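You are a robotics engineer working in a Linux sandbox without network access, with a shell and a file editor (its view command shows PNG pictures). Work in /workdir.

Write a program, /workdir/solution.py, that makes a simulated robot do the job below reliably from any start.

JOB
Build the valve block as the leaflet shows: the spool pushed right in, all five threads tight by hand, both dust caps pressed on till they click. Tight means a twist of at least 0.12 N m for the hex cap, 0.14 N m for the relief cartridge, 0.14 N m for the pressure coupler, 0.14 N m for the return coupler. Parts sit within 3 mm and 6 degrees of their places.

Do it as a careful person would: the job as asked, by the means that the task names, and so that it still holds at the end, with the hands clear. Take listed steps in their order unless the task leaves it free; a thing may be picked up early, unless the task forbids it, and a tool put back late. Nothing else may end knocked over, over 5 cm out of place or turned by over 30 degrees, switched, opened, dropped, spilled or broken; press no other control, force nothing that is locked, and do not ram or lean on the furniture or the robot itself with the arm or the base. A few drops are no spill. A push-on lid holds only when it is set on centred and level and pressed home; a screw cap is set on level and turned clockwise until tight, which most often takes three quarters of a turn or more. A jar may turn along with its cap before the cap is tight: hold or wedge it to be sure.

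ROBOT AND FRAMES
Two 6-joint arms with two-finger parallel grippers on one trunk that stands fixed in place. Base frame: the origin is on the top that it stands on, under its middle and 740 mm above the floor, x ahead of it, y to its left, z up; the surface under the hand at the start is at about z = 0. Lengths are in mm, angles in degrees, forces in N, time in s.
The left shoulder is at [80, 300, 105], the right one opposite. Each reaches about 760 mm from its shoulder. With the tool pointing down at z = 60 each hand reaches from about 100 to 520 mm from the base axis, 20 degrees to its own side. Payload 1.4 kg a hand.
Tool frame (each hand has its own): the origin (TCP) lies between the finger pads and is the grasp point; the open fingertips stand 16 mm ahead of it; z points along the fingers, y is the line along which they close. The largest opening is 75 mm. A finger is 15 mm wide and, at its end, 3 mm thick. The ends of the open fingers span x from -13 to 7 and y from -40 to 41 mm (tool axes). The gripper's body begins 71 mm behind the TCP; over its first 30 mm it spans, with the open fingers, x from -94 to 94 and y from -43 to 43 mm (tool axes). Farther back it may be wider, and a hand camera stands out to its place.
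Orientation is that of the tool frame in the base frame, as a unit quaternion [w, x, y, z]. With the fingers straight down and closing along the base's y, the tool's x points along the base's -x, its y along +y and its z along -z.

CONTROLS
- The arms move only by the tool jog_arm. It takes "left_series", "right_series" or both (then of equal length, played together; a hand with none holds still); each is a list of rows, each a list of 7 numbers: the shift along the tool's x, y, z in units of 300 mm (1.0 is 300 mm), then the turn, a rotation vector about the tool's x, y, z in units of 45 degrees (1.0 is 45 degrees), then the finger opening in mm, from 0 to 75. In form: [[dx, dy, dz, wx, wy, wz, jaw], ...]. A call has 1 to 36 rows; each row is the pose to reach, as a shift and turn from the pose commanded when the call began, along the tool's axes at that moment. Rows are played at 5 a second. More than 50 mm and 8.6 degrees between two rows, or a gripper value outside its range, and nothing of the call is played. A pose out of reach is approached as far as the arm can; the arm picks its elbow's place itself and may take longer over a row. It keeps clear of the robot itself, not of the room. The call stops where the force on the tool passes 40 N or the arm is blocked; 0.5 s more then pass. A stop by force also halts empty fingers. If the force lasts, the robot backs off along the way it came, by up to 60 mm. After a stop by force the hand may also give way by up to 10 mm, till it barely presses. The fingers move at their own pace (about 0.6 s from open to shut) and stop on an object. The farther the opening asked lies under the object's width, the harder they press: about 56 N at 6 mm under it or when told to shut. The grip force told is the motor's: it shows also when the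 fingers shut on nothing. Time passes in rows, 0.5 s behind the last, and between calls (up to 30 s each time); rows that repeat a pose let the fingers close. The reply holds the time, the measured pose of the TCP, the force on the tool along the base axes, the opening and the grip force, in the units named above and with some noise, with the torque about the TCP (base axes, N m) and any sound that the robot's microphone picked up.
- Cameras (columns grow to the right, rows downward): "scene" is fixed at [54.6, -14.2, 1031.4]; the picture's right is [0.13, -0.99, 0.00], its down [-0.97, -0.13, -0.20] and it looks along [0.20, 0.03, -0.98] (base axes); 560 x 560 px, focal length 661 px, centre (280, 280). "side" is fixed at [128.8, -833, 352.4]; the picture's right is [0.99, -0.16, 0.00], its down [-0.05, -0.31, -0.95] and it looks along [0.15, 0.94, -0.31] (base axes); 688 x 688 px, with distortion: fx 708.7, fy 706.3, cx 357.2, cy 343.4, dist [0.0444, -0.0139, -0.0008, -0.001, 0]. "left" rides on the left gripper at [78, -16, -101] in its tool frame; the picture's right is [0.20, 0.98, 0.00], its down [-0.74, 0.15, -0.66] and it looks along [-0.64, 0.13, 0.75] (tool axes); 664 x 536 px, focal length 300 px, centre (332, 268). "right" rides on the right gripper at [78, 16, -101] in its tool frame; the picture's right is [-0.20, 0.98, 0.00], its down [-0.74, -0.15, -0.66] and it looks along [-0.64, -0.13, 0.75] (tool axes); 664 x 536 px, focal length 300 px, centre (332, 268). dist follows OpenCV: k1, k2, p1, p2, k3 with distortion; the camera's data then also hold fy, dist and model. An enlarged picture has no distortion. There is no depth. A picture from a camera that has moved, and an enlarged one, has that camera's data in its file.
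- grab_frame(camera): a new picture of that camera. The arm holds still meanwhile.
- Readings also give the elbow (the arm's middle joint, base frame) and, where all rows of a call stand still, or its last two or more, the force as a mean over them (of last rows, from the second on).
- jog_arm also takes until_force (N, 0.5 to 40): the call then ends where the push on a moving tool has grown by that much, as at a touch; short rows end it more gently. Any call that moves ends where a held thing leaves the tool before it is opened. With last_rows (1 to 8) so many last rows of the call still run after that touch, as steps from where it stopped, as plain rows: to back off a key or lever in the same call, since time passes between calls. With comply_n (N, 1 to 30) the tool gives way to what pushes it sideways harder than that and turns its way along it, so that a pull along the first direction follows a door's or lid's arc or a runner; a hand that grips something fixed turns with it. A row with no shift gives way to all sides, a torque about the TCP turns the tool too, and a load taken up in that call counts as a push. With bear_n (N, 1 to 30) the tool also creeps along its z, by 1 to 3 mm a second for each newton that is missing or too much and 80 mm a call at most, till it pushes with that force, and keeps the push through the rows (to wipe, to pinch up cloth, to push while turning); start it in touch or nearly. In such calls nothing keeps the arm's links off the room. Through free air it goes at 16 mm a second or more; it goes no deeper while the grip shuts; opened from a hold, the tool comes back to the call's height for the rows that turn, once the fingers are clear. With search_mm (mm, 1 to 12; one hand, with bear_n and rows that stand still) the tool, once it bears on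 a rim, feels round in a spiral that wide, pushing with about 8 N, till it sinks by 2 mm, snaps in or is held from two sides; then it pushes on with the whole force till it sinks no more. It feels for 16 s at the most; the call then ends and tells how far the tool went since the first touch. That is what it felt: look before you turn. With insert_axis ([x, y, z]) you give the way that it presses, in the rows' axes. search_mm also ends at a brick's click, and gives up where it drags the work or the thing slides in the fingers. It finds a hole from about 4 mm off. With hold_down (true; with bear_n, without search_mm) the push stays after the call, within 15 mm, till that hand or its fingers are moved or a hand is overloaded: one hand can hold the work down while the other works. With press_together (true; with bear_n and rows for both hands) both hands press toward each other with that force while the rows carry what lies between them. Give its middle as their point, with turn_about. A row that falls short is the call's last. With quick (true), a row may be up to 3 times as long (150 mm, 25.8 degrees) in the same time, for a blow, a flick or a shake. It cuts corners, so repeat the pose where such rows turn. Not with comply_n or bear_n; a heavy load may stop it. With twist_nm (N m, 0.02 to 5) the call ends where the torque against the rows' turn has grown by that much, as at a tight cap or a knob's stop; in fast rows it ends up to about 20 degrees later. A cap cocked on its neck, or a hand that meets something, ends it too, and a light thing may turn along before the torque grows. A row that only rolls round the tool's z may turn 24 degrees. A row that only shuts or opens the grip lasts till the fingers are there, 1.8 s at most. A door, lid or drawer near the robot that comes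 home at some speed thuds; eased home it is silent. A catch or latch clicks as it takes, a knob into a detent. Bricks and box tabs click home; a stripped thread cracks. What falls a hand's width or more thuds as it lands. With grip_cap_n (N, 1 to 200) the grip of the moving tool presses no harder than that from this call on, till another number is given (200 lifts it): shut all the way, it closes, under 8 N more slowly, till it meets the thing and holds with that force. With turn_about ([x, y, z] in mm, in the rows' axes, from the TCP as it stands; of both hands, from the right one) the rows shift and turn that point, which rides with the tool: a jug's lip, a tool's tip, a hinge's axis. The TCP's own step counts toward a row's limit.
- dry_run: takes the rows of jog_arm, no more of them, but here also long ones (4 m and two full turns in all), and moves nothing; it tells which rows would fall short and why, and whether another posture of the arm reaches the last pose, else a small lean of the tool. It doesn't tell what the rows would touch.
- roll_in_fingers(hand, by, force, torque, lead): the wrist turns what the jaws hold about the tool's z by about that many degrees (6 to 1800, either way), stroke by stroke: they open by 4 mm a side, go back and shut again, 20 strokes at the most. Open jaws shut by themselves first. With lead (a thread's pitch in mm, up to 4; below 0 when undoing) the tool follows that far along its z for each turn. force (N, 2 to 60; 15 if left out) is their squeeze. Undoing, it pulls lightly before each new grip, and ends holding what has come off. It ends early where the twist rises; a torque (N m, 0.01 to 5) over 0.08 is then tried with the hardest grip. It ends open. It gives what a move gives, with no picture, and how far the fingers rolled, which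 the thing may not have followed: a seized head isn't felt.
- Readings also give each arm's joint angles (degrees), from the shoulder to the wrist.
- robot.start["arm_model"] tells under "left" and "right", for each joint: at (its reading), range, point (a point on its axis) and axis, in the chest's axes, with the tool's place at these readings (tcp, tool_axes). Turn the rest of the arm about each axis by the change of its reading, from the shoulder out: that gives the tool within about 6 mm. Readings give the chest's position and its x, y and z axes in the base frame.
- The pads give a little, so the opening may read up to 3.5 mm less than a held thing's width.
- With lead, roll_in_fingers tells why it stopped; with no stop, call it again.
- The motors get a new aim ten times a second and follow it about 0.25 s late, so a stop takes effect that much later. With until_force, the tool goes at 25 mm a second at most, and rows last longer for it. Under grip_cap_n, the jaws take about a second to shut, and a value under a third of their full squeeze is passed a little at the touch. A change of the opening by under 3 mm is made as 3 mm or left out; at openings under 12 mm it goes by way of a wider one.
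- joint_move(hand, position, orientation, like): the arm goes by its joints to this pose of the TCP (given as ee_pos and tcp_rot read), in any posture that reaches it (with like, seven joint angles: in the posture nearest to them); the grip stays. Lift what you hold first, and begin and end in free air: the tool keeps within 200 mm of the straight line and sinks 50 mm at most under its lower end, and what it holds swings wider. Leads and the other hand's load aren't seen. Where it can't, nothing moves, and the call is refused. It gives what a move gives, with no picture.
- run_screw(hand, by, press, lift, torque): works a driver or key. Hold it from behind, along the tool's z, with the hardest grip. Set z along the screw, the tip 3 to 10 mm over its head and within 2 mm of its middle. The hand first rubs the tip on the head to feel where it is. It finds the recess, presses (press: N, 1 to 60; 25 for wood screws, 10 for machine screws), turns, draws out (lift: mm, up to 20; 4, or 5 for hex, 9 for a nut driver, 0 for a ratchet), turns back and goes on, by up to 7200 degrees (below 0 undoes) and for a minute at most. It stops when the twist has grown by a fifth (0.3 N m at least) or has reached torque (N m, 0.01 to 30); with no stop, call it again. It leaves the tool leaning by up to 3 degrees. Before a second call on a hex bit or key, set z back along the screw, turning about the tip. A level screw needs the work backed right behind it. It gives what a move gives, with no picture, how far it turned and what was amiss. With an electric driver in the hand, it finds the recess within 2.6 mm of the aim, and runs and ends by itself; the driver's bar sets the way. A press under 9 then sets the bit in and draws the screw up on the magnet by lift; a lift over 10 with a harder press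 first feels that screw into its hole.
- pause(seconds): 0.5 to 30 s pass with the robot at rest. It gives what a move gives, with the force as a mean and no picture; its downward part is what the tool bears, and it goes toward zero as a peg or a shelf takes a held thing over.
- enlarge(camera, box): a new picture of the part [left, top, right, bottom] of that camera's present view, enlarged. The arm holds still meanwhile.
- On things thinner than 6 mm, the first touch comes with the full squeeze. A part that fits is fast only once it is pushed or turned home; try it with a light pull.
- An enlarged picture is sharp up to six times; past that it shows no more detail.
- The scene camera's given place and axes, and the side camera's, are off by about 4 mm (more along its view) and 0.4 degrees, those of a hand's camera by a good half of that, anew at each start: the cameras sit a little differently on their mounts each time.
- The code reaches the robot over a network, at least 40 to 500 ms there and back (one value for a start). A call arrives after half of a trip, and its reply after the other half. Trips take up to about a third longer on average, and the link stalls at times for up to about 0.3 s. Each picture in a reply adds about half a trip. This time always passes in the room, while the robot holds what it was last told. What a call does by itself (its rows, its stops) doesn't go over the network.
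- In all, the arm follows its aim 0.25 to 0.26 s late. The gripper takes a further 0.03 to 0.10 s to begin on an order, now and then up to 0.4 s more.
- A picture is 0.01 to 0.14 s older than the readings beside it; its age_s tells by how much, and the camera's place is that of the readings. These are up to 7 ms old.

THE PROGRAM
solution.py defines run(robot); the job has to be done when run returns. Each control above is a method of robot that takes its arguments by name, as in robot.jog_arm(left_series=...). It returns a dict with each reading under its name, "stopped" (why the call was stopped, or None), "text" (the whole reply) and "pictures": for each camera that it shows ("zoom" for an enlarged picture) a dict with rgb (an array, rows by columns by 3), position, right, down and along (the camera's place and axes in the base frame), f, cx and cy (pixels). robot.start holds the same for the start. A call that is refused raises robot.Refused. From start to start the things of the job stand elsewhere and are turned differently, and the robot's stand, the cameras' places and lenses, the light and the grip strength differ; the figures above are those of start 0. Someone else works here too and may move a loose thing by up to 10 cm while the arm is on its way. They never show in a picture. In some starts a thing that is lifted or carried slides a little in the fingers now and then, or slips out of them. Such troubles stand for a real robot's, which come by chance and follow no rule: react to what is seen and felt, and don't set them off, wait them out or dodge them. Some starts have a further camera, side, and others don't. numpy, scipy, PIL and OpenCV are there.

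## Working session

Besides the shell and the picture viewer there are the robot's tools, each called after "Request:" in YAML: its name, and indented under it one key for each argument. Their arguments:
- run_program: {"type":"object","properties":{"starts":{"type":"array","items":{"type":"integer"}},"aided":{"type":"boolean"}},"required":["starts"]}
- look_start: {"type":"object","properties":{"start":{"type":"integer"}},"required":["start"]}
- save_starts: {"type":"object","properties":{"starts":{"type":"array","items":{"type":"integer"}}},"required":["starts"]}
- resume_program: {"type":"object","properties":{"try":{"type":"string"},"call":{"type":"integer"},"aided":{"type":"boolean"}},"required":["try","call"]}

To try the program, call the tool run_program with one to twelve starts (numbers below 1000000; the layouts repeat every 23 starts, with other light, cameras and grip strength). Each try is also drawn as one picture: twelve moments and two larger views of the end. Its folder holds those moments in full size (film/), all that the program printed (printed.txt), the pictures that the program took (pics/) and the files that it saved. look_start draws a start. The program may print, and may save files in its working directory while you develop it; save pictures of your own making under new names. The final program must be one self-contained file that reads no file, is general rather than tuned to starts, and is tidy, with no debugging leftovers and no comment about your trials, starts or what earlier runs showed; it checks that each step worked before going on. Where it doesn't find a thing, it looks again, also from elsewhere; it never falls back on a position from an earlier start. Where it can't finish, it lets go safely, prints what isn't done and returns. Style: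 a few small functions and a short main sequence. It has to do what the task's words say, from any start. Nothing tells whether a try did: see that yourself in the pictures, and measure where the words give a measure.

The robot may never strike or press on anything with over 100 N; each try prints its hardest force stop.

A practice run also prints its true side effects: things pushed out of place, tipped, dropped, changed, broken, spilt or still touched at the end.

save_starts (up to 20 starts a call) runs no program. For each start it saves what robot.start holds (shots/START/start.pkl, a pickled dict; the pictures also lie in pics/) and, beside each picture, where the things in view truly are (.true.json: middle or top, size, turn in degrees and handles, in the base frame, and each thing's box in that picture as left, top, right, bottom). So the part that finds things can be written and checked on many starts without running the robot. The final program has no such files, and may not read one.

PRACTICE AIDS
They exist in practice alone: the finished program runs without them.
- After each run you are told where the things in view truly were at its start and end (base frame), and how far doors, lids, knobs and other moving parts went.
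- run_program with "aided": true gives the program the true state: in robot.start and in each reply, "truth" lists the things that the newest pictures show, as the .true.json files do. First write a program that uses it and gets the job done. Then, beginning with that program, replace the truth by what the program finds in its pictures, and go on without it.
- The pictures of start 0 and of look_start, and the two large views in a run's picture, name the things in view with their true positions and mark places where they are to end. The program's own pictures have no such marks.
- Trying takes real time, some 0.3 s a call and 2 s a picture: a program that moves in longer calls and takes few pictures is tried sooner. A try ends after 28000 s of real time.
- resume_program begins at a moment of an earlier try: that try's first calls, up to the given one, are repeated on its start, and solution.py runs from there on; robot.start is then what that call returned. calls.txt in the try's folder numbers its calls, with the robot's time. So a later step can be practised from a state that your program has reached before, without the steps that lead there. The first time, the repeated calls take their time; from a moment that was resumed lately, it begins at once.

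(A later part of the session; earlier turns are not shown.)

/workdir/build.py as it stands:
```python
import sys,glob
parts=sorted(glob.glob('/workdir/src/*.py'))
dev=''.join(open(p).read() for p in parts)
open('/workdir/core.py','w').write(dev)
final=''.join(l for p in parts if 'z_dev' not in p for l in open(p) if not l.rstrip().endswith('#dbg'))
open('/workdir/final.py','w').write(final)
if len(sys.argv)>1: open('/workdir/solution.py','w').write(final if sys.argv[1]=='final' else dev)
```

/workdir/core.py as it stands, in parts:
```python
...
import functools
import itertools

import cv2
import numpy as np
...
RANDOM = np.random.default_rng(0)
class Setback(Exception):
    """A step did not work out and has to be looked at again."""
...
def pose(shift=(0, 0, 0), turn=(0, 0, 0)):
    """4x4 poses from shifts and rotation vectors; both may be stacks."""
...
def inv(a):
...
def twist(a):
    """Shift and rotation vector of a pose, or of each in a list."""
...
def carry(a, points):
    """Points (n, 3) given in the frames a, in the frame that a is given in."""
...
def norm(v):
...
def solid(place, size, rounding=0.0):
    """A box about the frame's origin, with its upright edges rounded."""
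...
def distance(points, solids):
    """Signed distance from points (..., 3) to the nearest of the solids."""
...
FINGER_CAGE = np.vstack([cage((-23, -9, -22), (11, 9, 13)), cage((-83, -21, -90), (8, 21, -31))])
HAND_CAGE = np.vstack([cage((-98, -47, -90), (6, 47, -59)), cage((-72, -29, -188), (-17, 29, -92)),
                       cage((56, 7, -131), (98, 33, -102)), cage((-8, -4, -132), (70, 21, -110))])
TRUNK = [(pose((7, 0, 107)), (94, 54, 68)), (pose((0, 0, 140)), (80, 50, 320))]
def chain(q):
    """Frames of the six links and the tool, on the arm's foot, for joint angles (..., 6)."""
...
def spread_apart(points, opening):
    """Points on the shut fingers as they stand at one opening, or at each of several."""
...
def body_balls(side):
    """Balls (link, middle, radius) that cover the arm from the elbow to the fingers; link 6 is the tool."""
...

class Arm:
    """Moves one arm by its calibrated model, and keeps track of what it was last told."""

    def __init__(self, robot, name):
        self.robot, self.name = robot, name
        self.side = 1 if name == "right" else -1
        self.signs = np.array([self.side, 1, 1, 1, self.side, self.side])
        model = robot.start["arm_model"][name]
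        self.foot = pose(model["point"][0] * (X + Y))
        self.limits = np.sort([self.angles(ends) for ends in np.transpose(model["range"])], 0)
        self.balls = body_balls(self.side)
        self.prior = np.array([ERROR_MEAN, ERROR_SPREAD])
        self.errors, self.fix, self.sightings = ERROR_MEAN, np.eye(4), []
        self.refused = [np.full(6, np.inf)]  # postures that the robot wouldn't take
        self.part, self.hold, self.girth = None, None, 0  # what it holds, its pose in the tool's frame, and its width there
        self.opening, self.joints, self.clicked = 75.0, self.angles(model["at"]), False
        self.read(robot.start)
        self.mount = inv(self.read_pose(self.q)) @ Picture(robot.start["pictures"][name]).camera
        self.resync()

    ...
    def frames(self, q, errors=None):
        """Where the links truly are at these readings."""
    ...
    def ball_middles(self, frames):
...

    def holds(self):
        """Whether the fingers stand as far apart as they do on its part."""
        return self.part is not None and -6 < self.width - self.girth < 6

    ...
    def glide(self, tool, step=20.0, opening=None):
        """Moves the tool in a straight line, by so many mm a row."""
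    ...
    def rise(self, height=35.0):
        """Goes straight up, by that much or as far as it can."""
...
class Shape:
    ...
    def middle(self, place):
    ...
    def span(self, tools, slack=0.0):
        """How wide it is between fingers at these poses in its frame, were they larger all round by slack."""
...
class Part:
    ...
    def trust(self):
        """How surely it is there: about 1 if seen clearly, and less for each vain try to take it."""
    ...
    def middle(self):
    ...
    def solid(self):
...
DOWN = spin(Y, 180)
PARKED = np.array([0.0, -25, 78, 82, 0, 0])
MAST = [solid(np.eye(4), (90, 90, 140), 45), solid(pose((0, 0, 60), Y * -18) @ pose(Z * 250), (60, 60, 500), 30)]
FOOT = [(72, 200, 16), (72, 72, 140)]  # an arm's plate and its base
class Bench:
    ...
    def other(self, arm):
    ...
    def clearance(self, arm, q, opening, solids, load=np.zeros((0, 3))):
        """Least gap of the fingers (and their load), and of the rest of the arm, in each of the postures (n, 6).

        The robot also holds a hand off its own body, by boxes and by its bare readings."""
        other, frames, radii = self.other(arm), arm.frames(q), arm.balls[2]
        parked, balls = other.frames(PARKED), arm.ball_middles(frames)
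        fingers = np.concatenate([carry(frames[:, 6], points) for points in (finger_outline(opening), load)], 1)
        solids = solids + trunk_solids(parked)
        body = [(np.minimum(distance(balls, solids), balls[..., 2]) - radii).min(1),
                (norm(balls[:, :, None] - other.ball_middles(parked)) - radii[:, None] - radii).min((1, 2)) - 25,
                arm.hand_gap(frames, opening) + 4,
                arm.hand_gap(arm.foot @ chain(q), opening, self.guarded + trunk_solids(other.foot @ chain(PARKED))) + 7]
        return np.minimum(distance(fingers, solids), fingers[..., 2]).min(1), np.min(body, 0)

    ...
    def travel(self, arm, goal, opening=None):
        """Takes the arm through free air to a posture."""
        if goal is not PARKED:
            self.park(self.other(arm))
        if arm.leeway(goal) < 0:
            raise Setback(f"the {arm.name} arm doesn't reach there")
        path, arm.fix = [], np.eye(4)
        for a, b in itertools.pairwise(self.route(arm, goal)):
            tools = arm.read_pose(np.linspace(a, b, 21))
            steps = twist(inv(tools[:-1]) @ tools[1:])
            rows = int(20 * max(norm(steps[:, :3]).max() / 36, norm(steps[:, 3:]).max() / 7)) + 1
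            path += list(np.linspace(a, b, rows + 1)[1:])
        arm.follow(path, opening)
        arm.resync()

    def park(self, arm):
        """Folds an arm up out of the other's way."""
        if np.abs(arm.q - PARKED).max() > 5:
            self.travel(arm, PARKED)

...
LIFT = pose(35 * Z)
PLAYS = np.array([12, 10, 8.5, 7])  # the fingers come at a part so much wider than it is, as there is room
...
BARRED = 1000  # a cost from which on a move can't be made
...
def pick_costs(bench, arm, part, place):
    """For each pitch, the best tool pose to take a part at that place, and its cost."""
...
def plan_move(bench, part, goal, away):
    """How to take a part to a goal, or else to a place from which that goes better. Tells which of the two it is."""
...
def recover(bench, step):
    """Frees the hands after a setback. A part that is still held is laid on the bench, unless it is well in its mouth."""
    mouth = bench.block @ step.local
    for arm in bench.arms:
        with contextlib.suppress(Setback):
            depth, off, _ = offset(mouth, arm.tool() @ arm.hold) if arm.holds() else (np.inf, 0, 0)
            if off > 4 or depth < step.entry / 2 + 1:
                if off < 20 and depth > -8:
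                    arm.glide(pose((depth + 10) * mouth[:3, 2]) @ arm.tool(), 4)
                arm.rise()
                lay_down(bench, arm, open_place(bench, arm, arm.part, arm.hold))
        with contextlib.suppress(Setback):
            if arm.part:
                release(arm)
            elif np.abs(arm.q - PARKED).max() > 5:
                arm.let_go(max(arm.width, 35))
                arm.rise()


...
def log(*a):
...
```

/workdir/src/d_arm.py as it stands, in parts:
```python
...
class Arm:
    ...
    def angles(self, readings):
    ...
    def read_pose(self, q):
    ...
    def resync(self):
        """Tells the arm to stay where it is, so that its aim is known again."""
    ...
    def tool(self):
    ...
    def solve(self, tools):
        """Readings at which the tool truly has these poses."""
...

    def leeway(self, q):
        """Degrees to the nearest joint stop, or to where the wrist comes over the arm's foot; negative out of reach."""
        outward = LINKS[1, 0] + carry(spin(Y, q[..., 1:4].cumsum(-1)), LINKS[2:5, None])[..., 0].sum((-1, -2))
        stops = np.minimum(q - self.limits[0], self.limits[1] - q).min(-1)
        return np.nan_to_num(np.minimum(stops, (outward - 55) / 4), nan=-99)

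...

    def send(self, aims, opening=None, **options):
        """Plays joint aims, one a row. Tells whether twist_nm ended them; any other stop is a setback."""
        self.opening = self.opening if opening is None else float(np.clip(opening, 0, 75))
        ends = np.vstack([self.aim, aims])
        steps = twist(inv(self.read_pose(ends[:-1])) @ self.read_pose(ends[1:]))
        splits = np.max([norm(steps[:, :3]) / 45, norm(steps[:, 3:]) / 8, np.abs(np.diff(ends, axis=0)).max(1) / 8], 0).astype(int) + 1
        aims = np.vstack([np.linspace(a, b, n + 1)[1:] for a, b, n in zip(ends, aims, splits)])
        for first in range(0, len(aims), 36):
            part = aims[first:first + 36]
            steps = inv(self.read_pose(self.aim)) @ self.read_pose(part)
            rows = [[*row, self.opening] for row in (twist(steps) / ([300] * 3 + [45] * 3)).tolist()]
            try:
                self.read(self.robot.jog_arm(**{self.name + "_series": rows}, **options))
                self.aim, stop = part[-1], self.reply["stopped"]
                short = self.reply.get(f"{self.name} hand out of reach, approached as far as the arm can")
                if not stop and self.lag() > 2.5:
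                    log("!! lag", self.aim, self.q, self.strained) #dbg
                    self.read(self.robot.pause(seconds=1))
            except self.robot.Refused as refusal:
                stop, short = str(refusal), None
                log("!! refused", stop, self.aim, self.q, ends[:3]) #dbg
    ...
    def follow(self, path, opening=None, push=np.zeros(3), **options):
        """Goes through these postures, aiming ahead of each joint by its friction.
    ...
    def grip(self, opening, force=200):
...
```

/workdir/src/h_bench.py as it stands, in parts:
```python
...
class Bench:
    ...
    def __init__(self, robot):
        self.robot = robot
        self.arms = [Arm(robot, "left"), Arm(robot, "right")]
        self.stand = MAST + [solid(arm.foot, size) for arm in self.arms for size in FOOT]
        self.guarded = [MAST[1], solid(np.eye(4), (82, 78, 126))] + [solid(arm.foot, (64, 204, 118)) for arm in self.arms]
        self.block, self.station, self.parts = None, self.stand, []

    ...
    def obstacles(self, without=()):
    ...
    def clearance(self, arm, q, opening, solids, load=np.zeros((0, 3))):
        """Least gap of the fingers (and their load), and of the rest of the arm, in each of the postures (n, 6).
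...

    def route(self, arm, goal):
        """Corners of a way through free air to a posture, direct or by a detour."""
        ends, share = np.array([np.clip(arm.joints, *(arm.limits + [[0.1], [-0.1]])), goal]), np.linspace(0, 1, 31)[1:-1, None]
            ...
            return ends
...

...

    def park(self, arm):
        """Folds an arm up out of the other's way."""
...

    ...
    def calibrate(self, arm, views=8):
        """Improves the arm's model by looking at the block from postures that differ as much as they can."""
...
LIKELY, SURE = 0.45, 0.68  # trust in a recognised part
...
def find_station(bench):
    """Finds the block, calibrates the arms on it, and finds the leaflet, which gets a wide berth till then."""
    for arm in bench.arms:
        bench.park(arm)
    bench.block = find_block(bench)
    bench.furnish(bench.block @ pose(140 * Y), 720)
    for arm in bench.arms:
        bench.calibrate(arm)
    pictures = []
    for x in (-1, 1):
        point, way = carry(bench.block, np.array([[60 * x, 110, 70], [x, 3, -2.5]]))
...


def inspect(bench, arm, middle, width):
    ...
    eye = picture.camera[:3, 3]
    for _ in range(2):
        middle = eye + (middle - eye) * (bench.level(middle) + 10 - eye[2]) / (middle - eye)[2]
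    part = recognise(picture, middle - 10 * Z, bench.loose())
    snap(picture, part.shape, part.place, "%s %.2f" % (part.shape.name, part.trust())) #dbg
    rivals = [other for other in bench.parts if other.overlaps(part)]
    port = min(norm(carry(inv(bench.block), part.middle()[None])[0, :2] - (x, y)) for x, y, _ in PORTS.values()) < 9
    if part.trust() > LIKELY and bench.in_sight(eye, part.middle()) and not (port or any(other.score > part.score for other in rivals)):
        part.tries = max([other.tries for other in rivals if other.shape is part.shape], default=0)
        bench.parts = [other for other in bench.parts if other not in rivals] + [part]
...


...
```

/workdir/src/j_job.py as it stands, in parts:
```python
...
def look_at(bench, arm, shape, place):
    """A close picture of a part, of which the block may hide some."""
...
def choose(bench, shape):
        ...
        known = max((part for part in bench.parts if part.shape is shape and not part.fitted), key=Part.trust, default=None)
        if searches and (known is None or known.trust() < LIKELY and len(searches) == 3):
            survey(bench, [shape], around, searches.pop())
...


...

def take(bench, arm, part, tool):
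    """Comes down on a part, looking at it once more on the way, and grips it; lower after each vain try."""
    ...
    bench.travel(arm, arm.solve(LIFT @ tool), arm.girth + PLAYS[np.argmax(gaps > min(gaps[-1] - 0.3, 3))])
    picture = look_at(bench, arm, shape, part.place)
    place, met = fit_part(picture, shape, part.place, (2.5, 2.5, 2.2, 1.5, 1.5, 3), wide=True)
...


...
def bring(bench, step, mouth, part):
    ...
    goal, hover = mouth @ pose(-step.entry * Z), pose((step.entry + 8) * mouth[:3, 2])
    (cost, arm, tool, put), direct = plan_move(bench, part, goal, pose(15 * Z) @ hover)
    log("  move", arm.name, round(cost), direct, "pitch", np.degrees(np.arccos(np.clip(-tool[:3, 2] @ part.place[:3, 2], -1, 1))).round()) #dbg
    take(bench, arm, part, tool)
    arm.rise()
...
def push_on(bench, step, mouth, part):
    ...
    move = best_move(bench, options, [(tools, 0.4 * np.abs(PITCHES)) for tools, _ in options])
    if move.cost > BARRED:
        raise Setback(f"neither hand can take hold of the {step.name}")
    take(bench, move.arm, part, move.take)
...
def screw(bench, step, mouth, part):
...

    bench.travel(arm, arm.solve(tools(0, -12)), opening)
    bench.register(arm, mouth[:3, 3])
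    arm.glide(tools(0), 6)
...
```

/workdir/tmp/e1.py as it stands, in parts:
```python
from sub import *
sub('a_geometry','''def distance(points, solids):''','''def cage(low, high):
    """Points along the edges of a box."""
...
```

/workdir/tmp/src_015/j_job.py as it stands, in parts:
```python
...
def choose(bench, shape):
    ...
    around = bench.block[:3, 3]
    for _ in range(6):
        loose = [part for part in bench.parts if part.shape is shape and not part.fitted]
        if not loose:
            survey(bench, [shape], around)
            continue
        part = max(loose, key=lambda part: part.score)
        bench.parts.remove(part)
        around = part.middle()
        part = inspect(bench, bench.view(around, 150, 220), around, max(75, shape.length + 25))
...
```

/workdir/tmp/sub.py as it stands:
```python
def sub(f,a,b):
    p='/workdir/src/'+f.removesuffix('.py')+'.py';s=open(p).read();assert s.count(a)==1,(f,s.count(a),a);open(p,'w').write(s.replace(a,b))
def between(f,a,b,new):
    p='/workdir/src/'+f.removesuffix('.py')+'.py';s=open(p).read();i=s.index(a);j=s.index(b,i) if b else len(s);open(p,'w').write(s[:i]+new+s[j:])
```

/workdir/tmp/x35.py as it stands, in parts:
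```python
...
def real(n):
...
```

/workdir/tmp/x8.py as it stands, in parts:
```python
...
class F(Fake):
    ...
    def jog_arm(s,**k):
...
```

View /workdir/tmp/o.png

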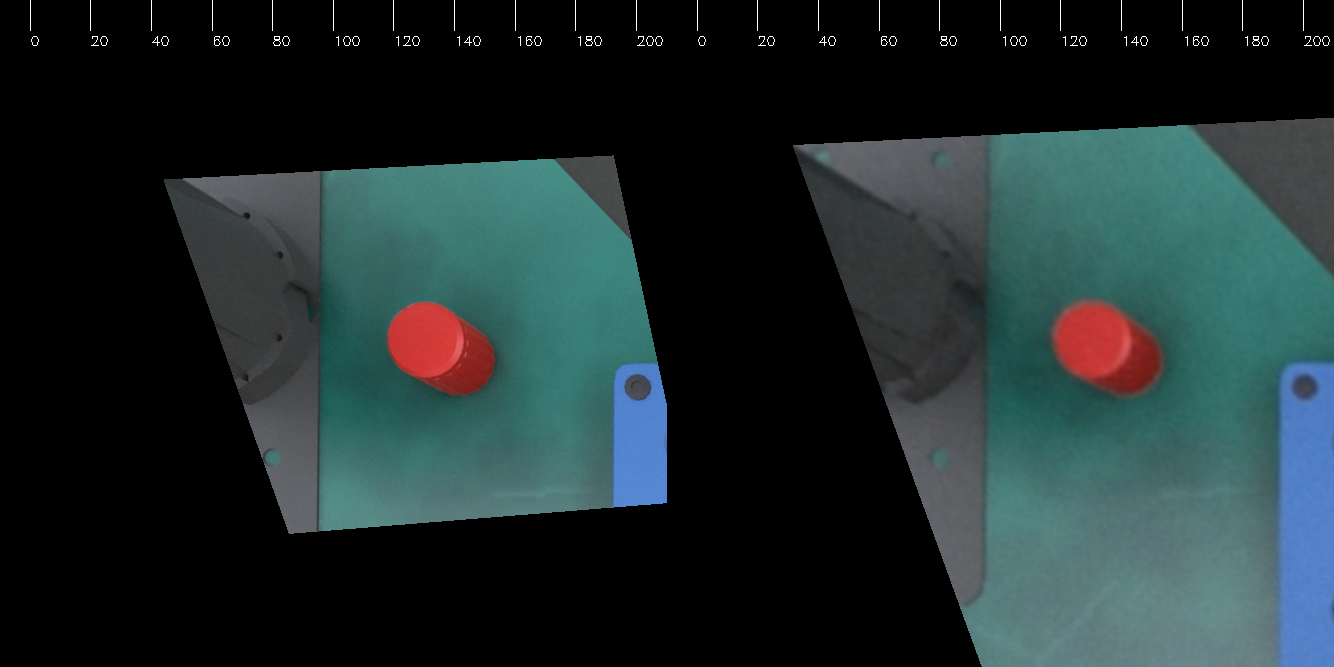

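```bash
cd /workdir/tmp && cp -r ../src ../src_bak_0630 && cat > e5.py <<'E'
from sub import *
sub('h_bench','''PARKED = np.array([0.0, -25, 78, 82, 0, 0])
''','')
sub('d_arm','''

class Arm:''','''PARKED = np.array([-60.0, -25, 78, 82, 0, 0])  # the right arm, folded up and turned outward


class Arm:''')
sub('d_arm','''        self.balls = body_balls(self.side)
''','''        self.balls, self.parked = body_balls(self.side), PARKED * self.signs
''')
sub('h_bench','other.frames(PARKED)','other.frames(other.parked)')
sub('h_bench','chain(PARKED)','chain(other.parked)')
sub('h_bench','if goal is not PARKED:','if goal is not arm.parked:')
sub('h_bench','''        if np.abs(arm.q - PARKED).max() > 5:
            self.travel(arm, PARKED)''','''        if arm.is_out():
            self.travel(arm, arm.parked)''')
sub('j_job','elif np.abs(arm.q - PARKED).max() > 5:','elif arm.is_out():')
sub('d_arm','''    def holds(self):''','''    def is_out(self):
        return np.abs(self.q - self.parked).max() > 5

    def holds(self):''')
E
python3 e5.py && cd .. && python3 build.py && cd tmp && cat > x37.py <<'E'
from x35 import *
n=int(sys.argv[1]);b=real(n)
near=[p for p in b.parts if p.middle()[0]<180 and (abs(abs(p.middle()[1])-300)<160 or p.middle()[0]<100)]
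for P in ([0,-25,78,82,0,0],[-45,-25,78,82,0,0],[-90,-25,78,82,0,0],[-60,-10,63,82,0,0],[-90,0,53,82,0,0],[-120,0,53,82,0,0]):
    for a in b.arms: a.parked=np.array(P,float)*a.signs
    print(n,P,[(p.shape.name[:6],p.middle().round().astype(int).tolist()[:2],[int(min(pick_costs(b,a,p,p.place)[1].min(),9999)) for a in b.arms]) for p in near],flush=True)
E
for n in 128 135 136 127 131; do python3 x37.py $n & done; wait; nproc
```

```text
128 [0, -25, 78, 82, 0, 0] [('red du', [143, 277], [3060, 3060])]
135 [0, -25, 78, 82, 0, 0] [('return', [73, -106], [1, 1]), ('red du', [150, 291], [55, 3060])]
131 [0, -25, 78, 82, 0, 0] [('spring', [77, 471], [0, 3124]), ('relief', [67, 69], [9, 14]), ('red du', [15, 431], [0, 3086])]
136 [0, -25, 78, 82, 0, 0] [('spool', [170, -279], [3064, 3041]), ('return', [51, -148], [25, 2]), ('red du', [32, 166], [17, 29])]
128 [-45, -25, 78, 82, 0, 0] [('red du', [143, 277], [3060, 34])]
127 [0, -25, 78, 82, 0, 0] [('poppet', [171, 230], [0, 34]), ('relief', [80, -145], [33, 37]), ('pressu', [78, -60], [0, 33]), ('red du', [146, 397], [0, 3060])]
128 [-90, -25, 78, 82, 0, 0] [('red du', [143, 277], [3060, 3060])]
135 [-45, -25, 78, 82, 0, 0] [('return', [73, -106], [1, 1]), ('red du', [150, 291], [55, 57])]
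131 [-45, -25, 78, 82, 0, 0] [('spring', [77, 471], [0, 3124]), ('relief', [67, 69], [9, 14]), ('red du', [15, 431], [0, 3086])]
128 [-60, -10, 63, 82, 0, 0] [('red du', [143, 277], [3060, 56])]
136 [-45, -25, 78, 82, 0, 0] [('spool', [170, -279], [3048, 3041]), ('return', [51, -148], [33, 2]), ('red du', [32, 166], [17, 3060])]
135 [-90, -25, 78, 82, 0, 0] [('return', [73, -106], [28, 1]), ('red du', [150, 291], [55, 3060])]
128 [-90, 0, 53, 82, 0, 0] [('red du', [143, 277], [3060, 3060])]
127 [-45, -25, 78, 82, 0, 0] [('poppet', [171, 230], [0, 0]), ('relief', [80, -145], [33, 37]), ('pressu', [78, -60], [0, 33]), ('red du', [146, 397], [0, 3060])]
131 [-90, -25, 78, 82, 0, 0] [('spring', [77, 471], [0, 3124]), ('relief', [67, 69], [9, 32]), ('red du', [15, 431], [0, 3096])]
128 [-120, 0, 53, 82, 0, 0] [('red du', [143, 277], [3060, 3060])]
135 [-60, -10, 63, 82, 0, 0] [('return', [73, -106], [1, 1]), ('red du', [150, 291], [55, 56])]
136 [-90, -25, 78, 82, 0, 0] [('spool', [170, -279], [3048, 3041]), ('return', [51, -148], [79, 2]), ('red du', [32, 166], [17, 3060])]
131 [-60, -10, 63, 82, 0, 0] [('spring', [77, 471], [0, 3124]), ('relief', [67, 69], [9, 14]), ('red du', [15, 431], [0, 3096])]
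135 [-90, 0, 53, 82, 0, 0] [('return', [73, -106], [1, 1]), ('red du', [150, 291], [55, 3060])]
127 [-90, -25, 78, 82, 0, 0] [('poppet', [171, 230], [0, 0]), ('relief', [80, -145], [3065, 37]), ('pressu', [78, -60], [21, 33]), ('red du', [146, 397], [0, 3060])]
136 [-60, -10, 63, 82, 0, 0] [('spool', [170, -279], [3048, 3041]), ('return', [51, -148], [25, 2]), ('red du', [32, 166], [17, 29])]
131 [-90, 0, 53, 82, 0, 0] [('spring', [77, 471], [0, 3124]), ('relief', [67, 69], [9, 14]), ('red du', [15, 431], [0, 3096])]
135 [-120, 0, 53, 82, 0, 0] [('return', [73, -106], [1, 1]), ('red du', [150, 291], [55, 3060])]
131 [-120, 0, 53, 82, 0, 0] [('spring', [77, 471], [0, 3124]), ('relief', [67, 69], [9, 14]), ('red du', [15, 431], [0, 3088])]
136 [-90, 0, 53, 82, 0, 0] [('spool', [170, -279], [3048, 3041]), ('return', [51, -148], [25, 2]), ('red du', [32, 166], [17, 29])]
127 [-60, -10, 63, 82, 0, 0] [('poppet', [171, 230], [0, 0]), ('relief', [80, -145], [33, 37]), ('pressu', [78, -60], [0, 33]), ('red du', [146, 397], [0, 3060])]
136 [-120, 0, 53, 82, 0, 0] [('spool', [170, -279], [3048, 3041]), ('return', [51, -148], [25, 2]), ('red du', [32, 166], [17, 29])]
127 [-90, 0, 53, 82, 0, 0] [('poppet', [171, 230], [0, 0]), ('relief', [80, -145], [37, 37]), ('pressu', [78, -60], [0, 33]), ('red du', [146, 397], [0, 3060])]
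127 [-120, 0, 53, 82, 0, 0] [('poppet', [171, 230], [0, 3]), ('relief', [80, -145], [33, 37]), ('pressu', [78, -60], [0, 33]), ('red du', [146, 397], [0, 3060])]
2
```

```bash
cd /workdir/tmp && cat > x38.py <<'E'
from x35 import *
import re
b=real(136)
for f in sorted(glob.glob('/workdir/runs/023_*/log.txt')):
    for l in open(f,errors='ignore'):
        if '!! short' in l and 'body' in l:
            v=np.array([float(t) for t in re.findall(r'-?\d+\.\d*',l.split('short')[1].split('row')[0])]).reshape(2,6);a=b.arms['right' in l]
            F=a.foot@chain(v);o=[]
            for op in (35.,):
                cg=spread_apart(FINGER_CAGE,op),HAND_CAGE*(1,a.side,1);pts=np.vstack(cg);h=carry(F[:,6],pts)
                d=np.array([distance(h,[s]) for s in b.guarded]+[distance(carry(inv(F[:,k]),h),[solid(*box)]) for k,box in enumerate(TRUNK)])
                k,i=np.unravel_index(d[:,1].argmin(),d[:,1].shape);o+=[d.min((0,2)),'mast mbase lfoot rfoot link0 upper'.split()[k],pts[i],h[1,i]]
            links,_,r=a.balls;bm=a.ball_middles(F)
            print(f[-11:-8],a.name,v[1],*o,'balls-mast',(distance(bm,MAST)-r).min(1),l.split('short by')[1][:9])
E
python3 x38.py
```

```text
127 left [-80.5  45.2  61.9  64.2  16.6 -14. ] [12.6 10.1] rfoot [-23.  -26.5  13. ] [  59.8 -187.9   40.1] balls-mast [51.2 52.1]  6.0 mm a
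127 right [ 90.5 -25.7 149.2  18.9   4.4   3.9] [1.  1.2] mbase [-23.   26.5  -4.5] [ 42.2 -27.5  58. ] balls-mast [14.4 16.9]  5.0 mm a
135 left [  9.8   2.1 138.9  67.    3.4  -8.6] [3.4 3.8] upper [  77.   -7. -102.] [125.7 282.1 151.3] balls-mast [249.5 251.6]  5.0 mm a
136 right [ 81.9 -33.  147.2  53.7 -16.4 -50.1] [6.3 8.4] rfoot [  8.   38.5 -31. ] [  51.6 -191.4   64.2] balls-mast [59.6 65.9]  4.0 mm a
136 right [ 57.9 -20.4 145.2  60.2 -38.1 -72.2] [6.4 7.3] rfoot [  8.   38.5 -31. ] [  64.  -192.4   63.6] balls-mast [81.2 87.6]  9.0 mm a
136 left [-124.8  -15.6  134.7   70.3  -10.9   49.1] [-3.1 10.5] lfoot [ 11.  -26.5  13. ] [ 52.1 187.5  59.7] balls-mast [25.3 28.3]  14.0 mm 
136 left [-132.    -1.9  131.9   75.9  -21.4   41. ] [ 0.5 13.3] lfoot [-23.  -26.5  13. ] [ 36.4 184.7  53.2] balls-mast [60.1 57.7]  10.0 mm 
136 left [-86.3 -16.9 133.7  67.6   1.7 -10.1] [2.9 7.9] lfoot [11.  26.5 13. ] [ 78.3 190.1  52.4] balls-mast [51.  52.3]  6.0 mm a
136 left [-86.6 -16.3 134.5  66.6   1.6 -10.3] [1.6 7.4] lfoot [11.  26.5 13. ] [ 77.7 190.6  47.8] balls-mast [29.  50.6]  4.0 mm a
136 left [-131.5   -9.3  134.2   71.7  -16.7   43.4] [-0.7 10.1] lfoot [ 11.  -26.5  13. ] [ 53.4 188.   61. ] balls-mast [51.7 53.5]  11.0 mm 
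136 left [-139.8   -5.3  135.7   73.3  -23.8   42.4] [-1.9 10.2] lfoot [-23.  -26.5  13. ] [ 31.7 187.8  48.4] balls-mast [89.3 86.9]  7.0 mm a
136 right [87.6 32.6 74.2 50.2  8.8 29.5] [ 8.8 10.4] lfoot [-6.  26.5 13. ] [ 66.9 196.5  69.3] balls-mast [22.7 31.7]  21.0 mm 
136 left [-87.3 -21.4 135.6  65.7  -0.3 -13.9] [-0.5  9.6] lfoot [11.  26.5 13. ] [ 78.7 188.4  51.9] balls-mast [54.7 57.6]  7.0 mm a
136 right [94.9 29.3 81.1 42.3 15.5 34.7] [ 2.2 11.4] lfoot [-6.  26.5 13. ] [ 23.  202.6  69.2] balls-mast [24.2 28.9]  13.0 mm 
136 right [96.7 25.7 91.9 30.4 19.  31.6] [247.8   5.9] lfoot [-23.   26.5  13. ] [ 26.8 210.5  64.8] balls-mast [252.2  22.6]  26.0 mm 
```

```bash
cd /workdir/tmp && cat > e6.py <<'E'
from sub import *
sub('d_arm','[-60.0, -25, 78, 82, 0, 0]','[-45.0, -15, 68, 82, 0, 0]')
sub('d_arm','''    def send(self, aims''','''    def series(self, aims):
        """Joint aims as the robot takes them: rows of shifts and turns from the present aim."""
        steps = twist(inv(self.read_pose(self.aim)) @ self.read_pose(aims)) / ([300] * 3 + [45] * 3)
        return {self.name + "_series": [[*row, self.opening] for row in steps.tolist()]}

    def may_follow(self, path):
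        """Asks whether the robot would let the arm go through these postures."""
        some = np.unique(np.linspace(len(path) - 1, 0, 36).astype(int))
        with contextlib.suppress(self.robot.Refused):
            reply = self.robot.dry_run(**self.series(np.array(path)[some]))
            if f"{self.name} hand would fall short" in reply: log("!! dry", self.name, path[-1], len(some), reply[f"{self.name} hand would fall short"][:150]) #dbg
            return f"{self.name} hand would fall short" not in reply
        log("!! dry run refused", len(path)) #dbg
        return True

    def send(self, aims''')
sub('d_arm','''            steps = inv(self.read_pose(self.aim)) @ self.read_pose(part)
            rows = [[*row, self.opening] for row in (twist(steps) / ([300] * 3 + [45] * 3)).tolist()]
''','')
sub('d_arm','''self.robot.jog_arm(**{self.name + "_series": rows}, **options)''','''self.robot.jog_arm(**self.series(part), **options)''')
sub('d_arm','''    def leeway(self, q):''','''    def drift(self):
        """By how much the model is shifted against the base frame: the readings hold best where the arm began."""
        q = self.angles(self.robot.start[self.name + "_joint angles"])
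        return (self.frames(q)[6] - self.read_pose(q))[:3, 3] * (X + Y)

    def leeway(self, q):''')
sub('h_bench','solid(arm.foot, (64, 204, 118))','solid(arm.foot, (64, 216, 118))')
sub('h_bench','chain(other.parked))) + 7]','chain(other.parked))) + 10]')
between('h_bench','    def route(self','    def park(','''    def routes(self, arm, goal):
        """Corners of ways through free air to a posture: the direct one, then detours."""
        ends, share = np.array([np.clip(arm.joints, *(arm.limits + [[0.1], [-0.1]])), goal]), np.linspace(0, 1, 31)[1:-1, None]
        margins = np.minimum(self.gaps(arm, ends) - 1 + 60 * share, 18).T
        if (self.gaps(arm, ends[0] + share * (goal - ends[0])) > np.minimum(margins[0], margins[1, ::-1])).all():
            yield ends
        for spread in (12, 25, 50, 50):
            vias = ends[0] + RANDOM.uniform(0, 1, (400, 1)) * (goal - ends[0]) + RANDOM.normal(0, spread, (400, 6))
            vias = vias[self.gaps(arm, vias) > 25]
            lengths = norm((vias[:, None] - ends) * [3, 3, 3, 1.5, 1.5, 1]).sum(1)
            for via in vias[np.argsort(lengths)[:80]]:
                if (self.gaps(arm, ends[:, None] + share * (via - ends[:, None])) > margins).all():
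                    yield np.array([ends[0], via, goal])
                    break

    def travel(self, arm, goal, onward=()):
        """Takes the arm through free air to a posture, if the robot would let it go on to further ones from there."""
        if goal is not arm.parked:
            self.park(self.other(arm))
        if arm.leeway(goal) < 0:
            raise Setback(f"the {arm.name} arm doesn't reach there")
        for corners in self.routes(arm, goal):
            path, arm.fix = [], np.eye(4)
            for a, b in itertools.pairwise(corners):
                tools = arm.read_pose(np.linspace(a, b, 21))
                steps = twist(inv(tools[:-1]) @ tools[1:])
                rows = int(20 * max(norm(steps[:, :3]).max() / 36, norm(steps[:, 3:]).max() / 7)) + 1
                path += list(np.linspace(a, b, rows + 1)[1:])
            if arm.may_follow([*path, *onward]):
                arm.follow(path)
                return arm.resync()
        raise Setback(f"the {arm.name} arm finds no free way")

''')
sub('h_bench','''    for arm in bench.arms:
        bench.calibrate(arm)
''','''    for arm in bench.arms:
        bench.calibrate(arm)
    drift = np.mean([arm.drift() for arm in bench.arms], 0)
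    log("drift", drift, [arm.errors for arm in bench.arms]) #dbg
    bench.block = pose(-drift) @ bench.block
    for arm in bench.arms:
        arm.errors = arm.errors - np.r_[np.zeros(12), drift, np.zeros(9)]
''')
between('j_job','def take(','    picture = look_at(bench, arm, shape, part.place)','''def approach(bench, arm, part, tool):
    """Takes the open fingers to above a grasp, unless there is no way there and down. Tells whether they went."""
    arm.girth = part.shape.span(inv(part.place) @ tool)
    gaps = bench.clearance(arm, arm.solve(np.array([tool] * len(PLAYS))), arm.girth + PLAYS, bench.obstacles([part]))[0]
    log("  play", arm.girth, part.shape.girth, gaps) #dbg
    arm.grip(arm.girth + PLAYS[np.argmax(gaps > min(gaps[-1] - 0.3, 3))])
    with contextlib.suppress(Setback):
        down = arm.solve(between(LIFT @ tool, pose(-5 * Z) @ tool, 4))
        bench.travel(arm, arm.solve(LIFT @ tool), down[arm.leeway(down) > 0])
        return True
    log("!! no approach", arm.name, arm.solve(tool)) #dbg
    arm.refused.append(arm.solve(tool))
    return False


def take(bench, arm, part, tool):
    """Looks at a part once more from just above, comes down and grips it; lower after each vain try."""
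    shape = part.shape
''')
sub('j_job','''    (cost, arm, tool, put), direct = plan_move(bench, part, goal, pose(15 * Z) @ hover)
    log("  move", arm.name, round(cost), direct, "pitch", np.degrees(np.arccos(np.clip(-tool[:3, 2] @ part.place[:3, 2], -1, 1))).round()) #dbg
''','''    for _ in range(6):
        (cost, arm, tool, put), direct = plan_move(bench, part, goal, pose(15 * Z) @ hover)
        log("  move", arm.name, round(cost), direct, "pitch", np.degrees(np.arccos(np.clip(-tool[:3, 2] @ part.place[:3, 2], -1, 1))).round()) #dbg
        if approach(bench, arm, part, tool):
            break
    else:
        raise Setback(f"neither hand gets to the {part.shape.name}")
''')
sub('j_job','''    if move.cost > BARRED:
        raise Setback(f"neither hand can take hold''','''    if move.cost > BARRED or not approach(bench, move.arm, part, move.take):
        raise Setback(f"neither hand can take hold''')
sub('j_job','''    bench.travel(arm, arm.solve(tools(0, -12)), opening)
''','''    arm.grip(opening)
    bench.travel(arm, arm.solve(tools(0, -12)))
''')
sub('j_job','known.trust() < LIKELY and len(searches) == 3)','known.trust() < LIKELY and len(searches) == 3 and known.tries % 4 == 0)')
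E
python3 e6.py && cd .. && python3 build.py dev && grep -n 'opening' src/d_arm.py src/h_bench.py src/j_job.py | cut -c1-170
```

```text
src/d_arm.py:24:        self.opening, self.joints, self.clicked = 75.0, self.angles(model["at"]), False
src/d_arm.py:44:        self.width = reply[self.name + "_opening"]
src/d_arm.py:68:    def hand_gap(self, frames, opening, solids=()):
src/d_arm.py:70:        cages = spread_apart(FINGER_CAGE, opening), HAND_CAGE * (1, self.side, 1)
src/d_arm.py:139:        return {self.name + "_series": [[*row, self.opening] for row in steps.tolist()]}
src/d_arm.py:151:    def send(self, aims, opening=None, **options):
src/d_arm.py:153:        self.opening = self.opening if opening is None else float(np.clip(opening, 0, 75))
src/d_arm.py:183:    def follow(self, path, opening=None, push=np.zeros(3), **options):
src/d_arm.py:199:        return self.send(aims, opening, **options)
src/d_arm.py:201:    def glide(self, tool, step=20.0, opening=None):
src/d_arm.py:205:        self.follow(self.solve(between(now, tool, int(max(norm(way[:3]) / step, norm(way[3:]) / 6)) + 1)), opening)
src/d_arm.py:229:    def grip(self, opening, force=200):
src/d_arm.py:230:        self.send([self.aim], opening, grip_cap_n=force)
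src/d_arm.py:232:    def let_go(self, opening):
src/d_arm.py:236:        self.grip(opening)
src/h_bench.py:39:    def clearance(self, arm, q, opening, solids, load=np.zeros((0, 3))):
src/h_bench.py:45:        fingers = np.concatenate([carry(frames[:, 6], points) for points in (finger_outline(opening), load)], 1)
src/h_bench.py:49:                arm.hand_gap(frames, opening) + 4,
src/h_bench.py:50:                arm.hand_gap(arm.foot @ chain(q), opening, self.guarded + trunk_solids(other.foot @ chain(other.parked))) + 10]
src/j_job.py:230:    opening = 2 * step.shape.widest + 8
src/j_job.py:249:    arm.grip(opening)
src/j_job.py:258:        if not step.shape.girth - 4 < arm.width < opening - 4:
src/j_job.py:265:                arm.let_go(opening)
src/j_job.py:271:        arm.let_go(opening)
src/j_job.py:273:    arm.let_go(opening)
```

```bash
cd /workdir/tmp && cat > e7.py <<'E'
from sub import *
sub('d_arm','''    def send(self, aims, opening=None, **options):''','''    def send(self, aims, **options):''')
sub('d_arm','''        self.opening = self.opening if opening is None else float(np.clip(opening, 0, 75))
''','')
sub('d_arm','def follow(self, path, opening=None, push','def follow(self, path, push')
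sub('d_arm','self.send(aims, opening, **options)','self.send(aims, **options)')
sub('d_arm','def glide(self, tool, step=20.0, opening=None):','def glide(self, tool, step):')
sub('d_arm','/ 6)) + 1)), opening)','/ 6)) + 1)))')
sub('d_arm','''        self.send([self.aim], opening, grip_cap_n=force)''','''        self.opening = float(np.clip(opening, 0, 75))
        self.send([self.aim], grip_cap_n=force)''')
between('d_arm','    def may_follow','    def send(','''    def may_follow(self, path):
        """Asks whether the robot would let the arm go through these postures; it may hold back the very first."""
        some = np.unique(np.linspace(len(path) - 1, 0, 36).astype(int))
        try:
            short = self.robot.dry_run(**self.series(np.array(path)[some])).get(f"{self.name} hand would fall short")
        except self.robot.Refused as refusal: #dbg
            log("!! dry run refused", len(path), refusal) #dbg
            return True #dbg
        except self.robot.Refused:
            return True
        if short: log("!! dry", self.name, path[-1], len(some), short[:150]) #dbg
        return not short or int(re.findall(r"\\d+", short.split("(")[0])[-1]) < min(3, len(some))

''')
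sub('a_geometry','import itertools\n','import itertools\nimport re\n')
sub('h_bench','''        if arm.is_out():
            self.travel(arm, arm.parked)''','''        for _ in range(2):
            if arm.is_out():
                try:
                    self.travel(arm, arm.parked)
                except Setback:
                    arm.rise()
        if arm.is_out():
            raise Setback(f"the {arm.name} arm can't get out of the way")''')
E
python3 e7.py && cd .. && python3 build.py dev && grep -n 'glide(' src/*.py | cut -c1-150 && sed -n '/def park/,/def in_sight/p' src/h_bench.py
```

```text
src/d_arm.py:203:    def glide(self, tool, step):
src/j_job.py:101:    arm.glide(tool, 8)
src/j_job.py:126:    arm.glide(pose(4 * Z) @ tool, 8)
src/j_job.py:127:    arm.glide(tool, 1.5)
src/j_job.py:135:        arm.glide(pose((depth + 5) * out) @ arm.tool(), 4)
src/j_job.py:137:    arm.glide(pose(4.5 * out) @ level, 4)
src/j_job.py:210:    arm.glide(hover @ put, 6)
src/j_job.py:252:    arm.glide(tools(0), 6)
src/j_job.py:327:                    arm.glide(pose((depth + 10) * mouth[:3, 2]) @ arm.tool(), 4)
    def park(self, arm):
        """Folds an arm up out of the other's way."""
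        for _ in range(2):
            if arm.is_out():
                try:
                    self.travel(arm, arm.parked)
                except Setback:
                    arm.rise()
        if arm.is_out():
            raise Setback(f"the {arm.name} arm can't get out of the way")

    def in_sight(self, eyes, points):
```

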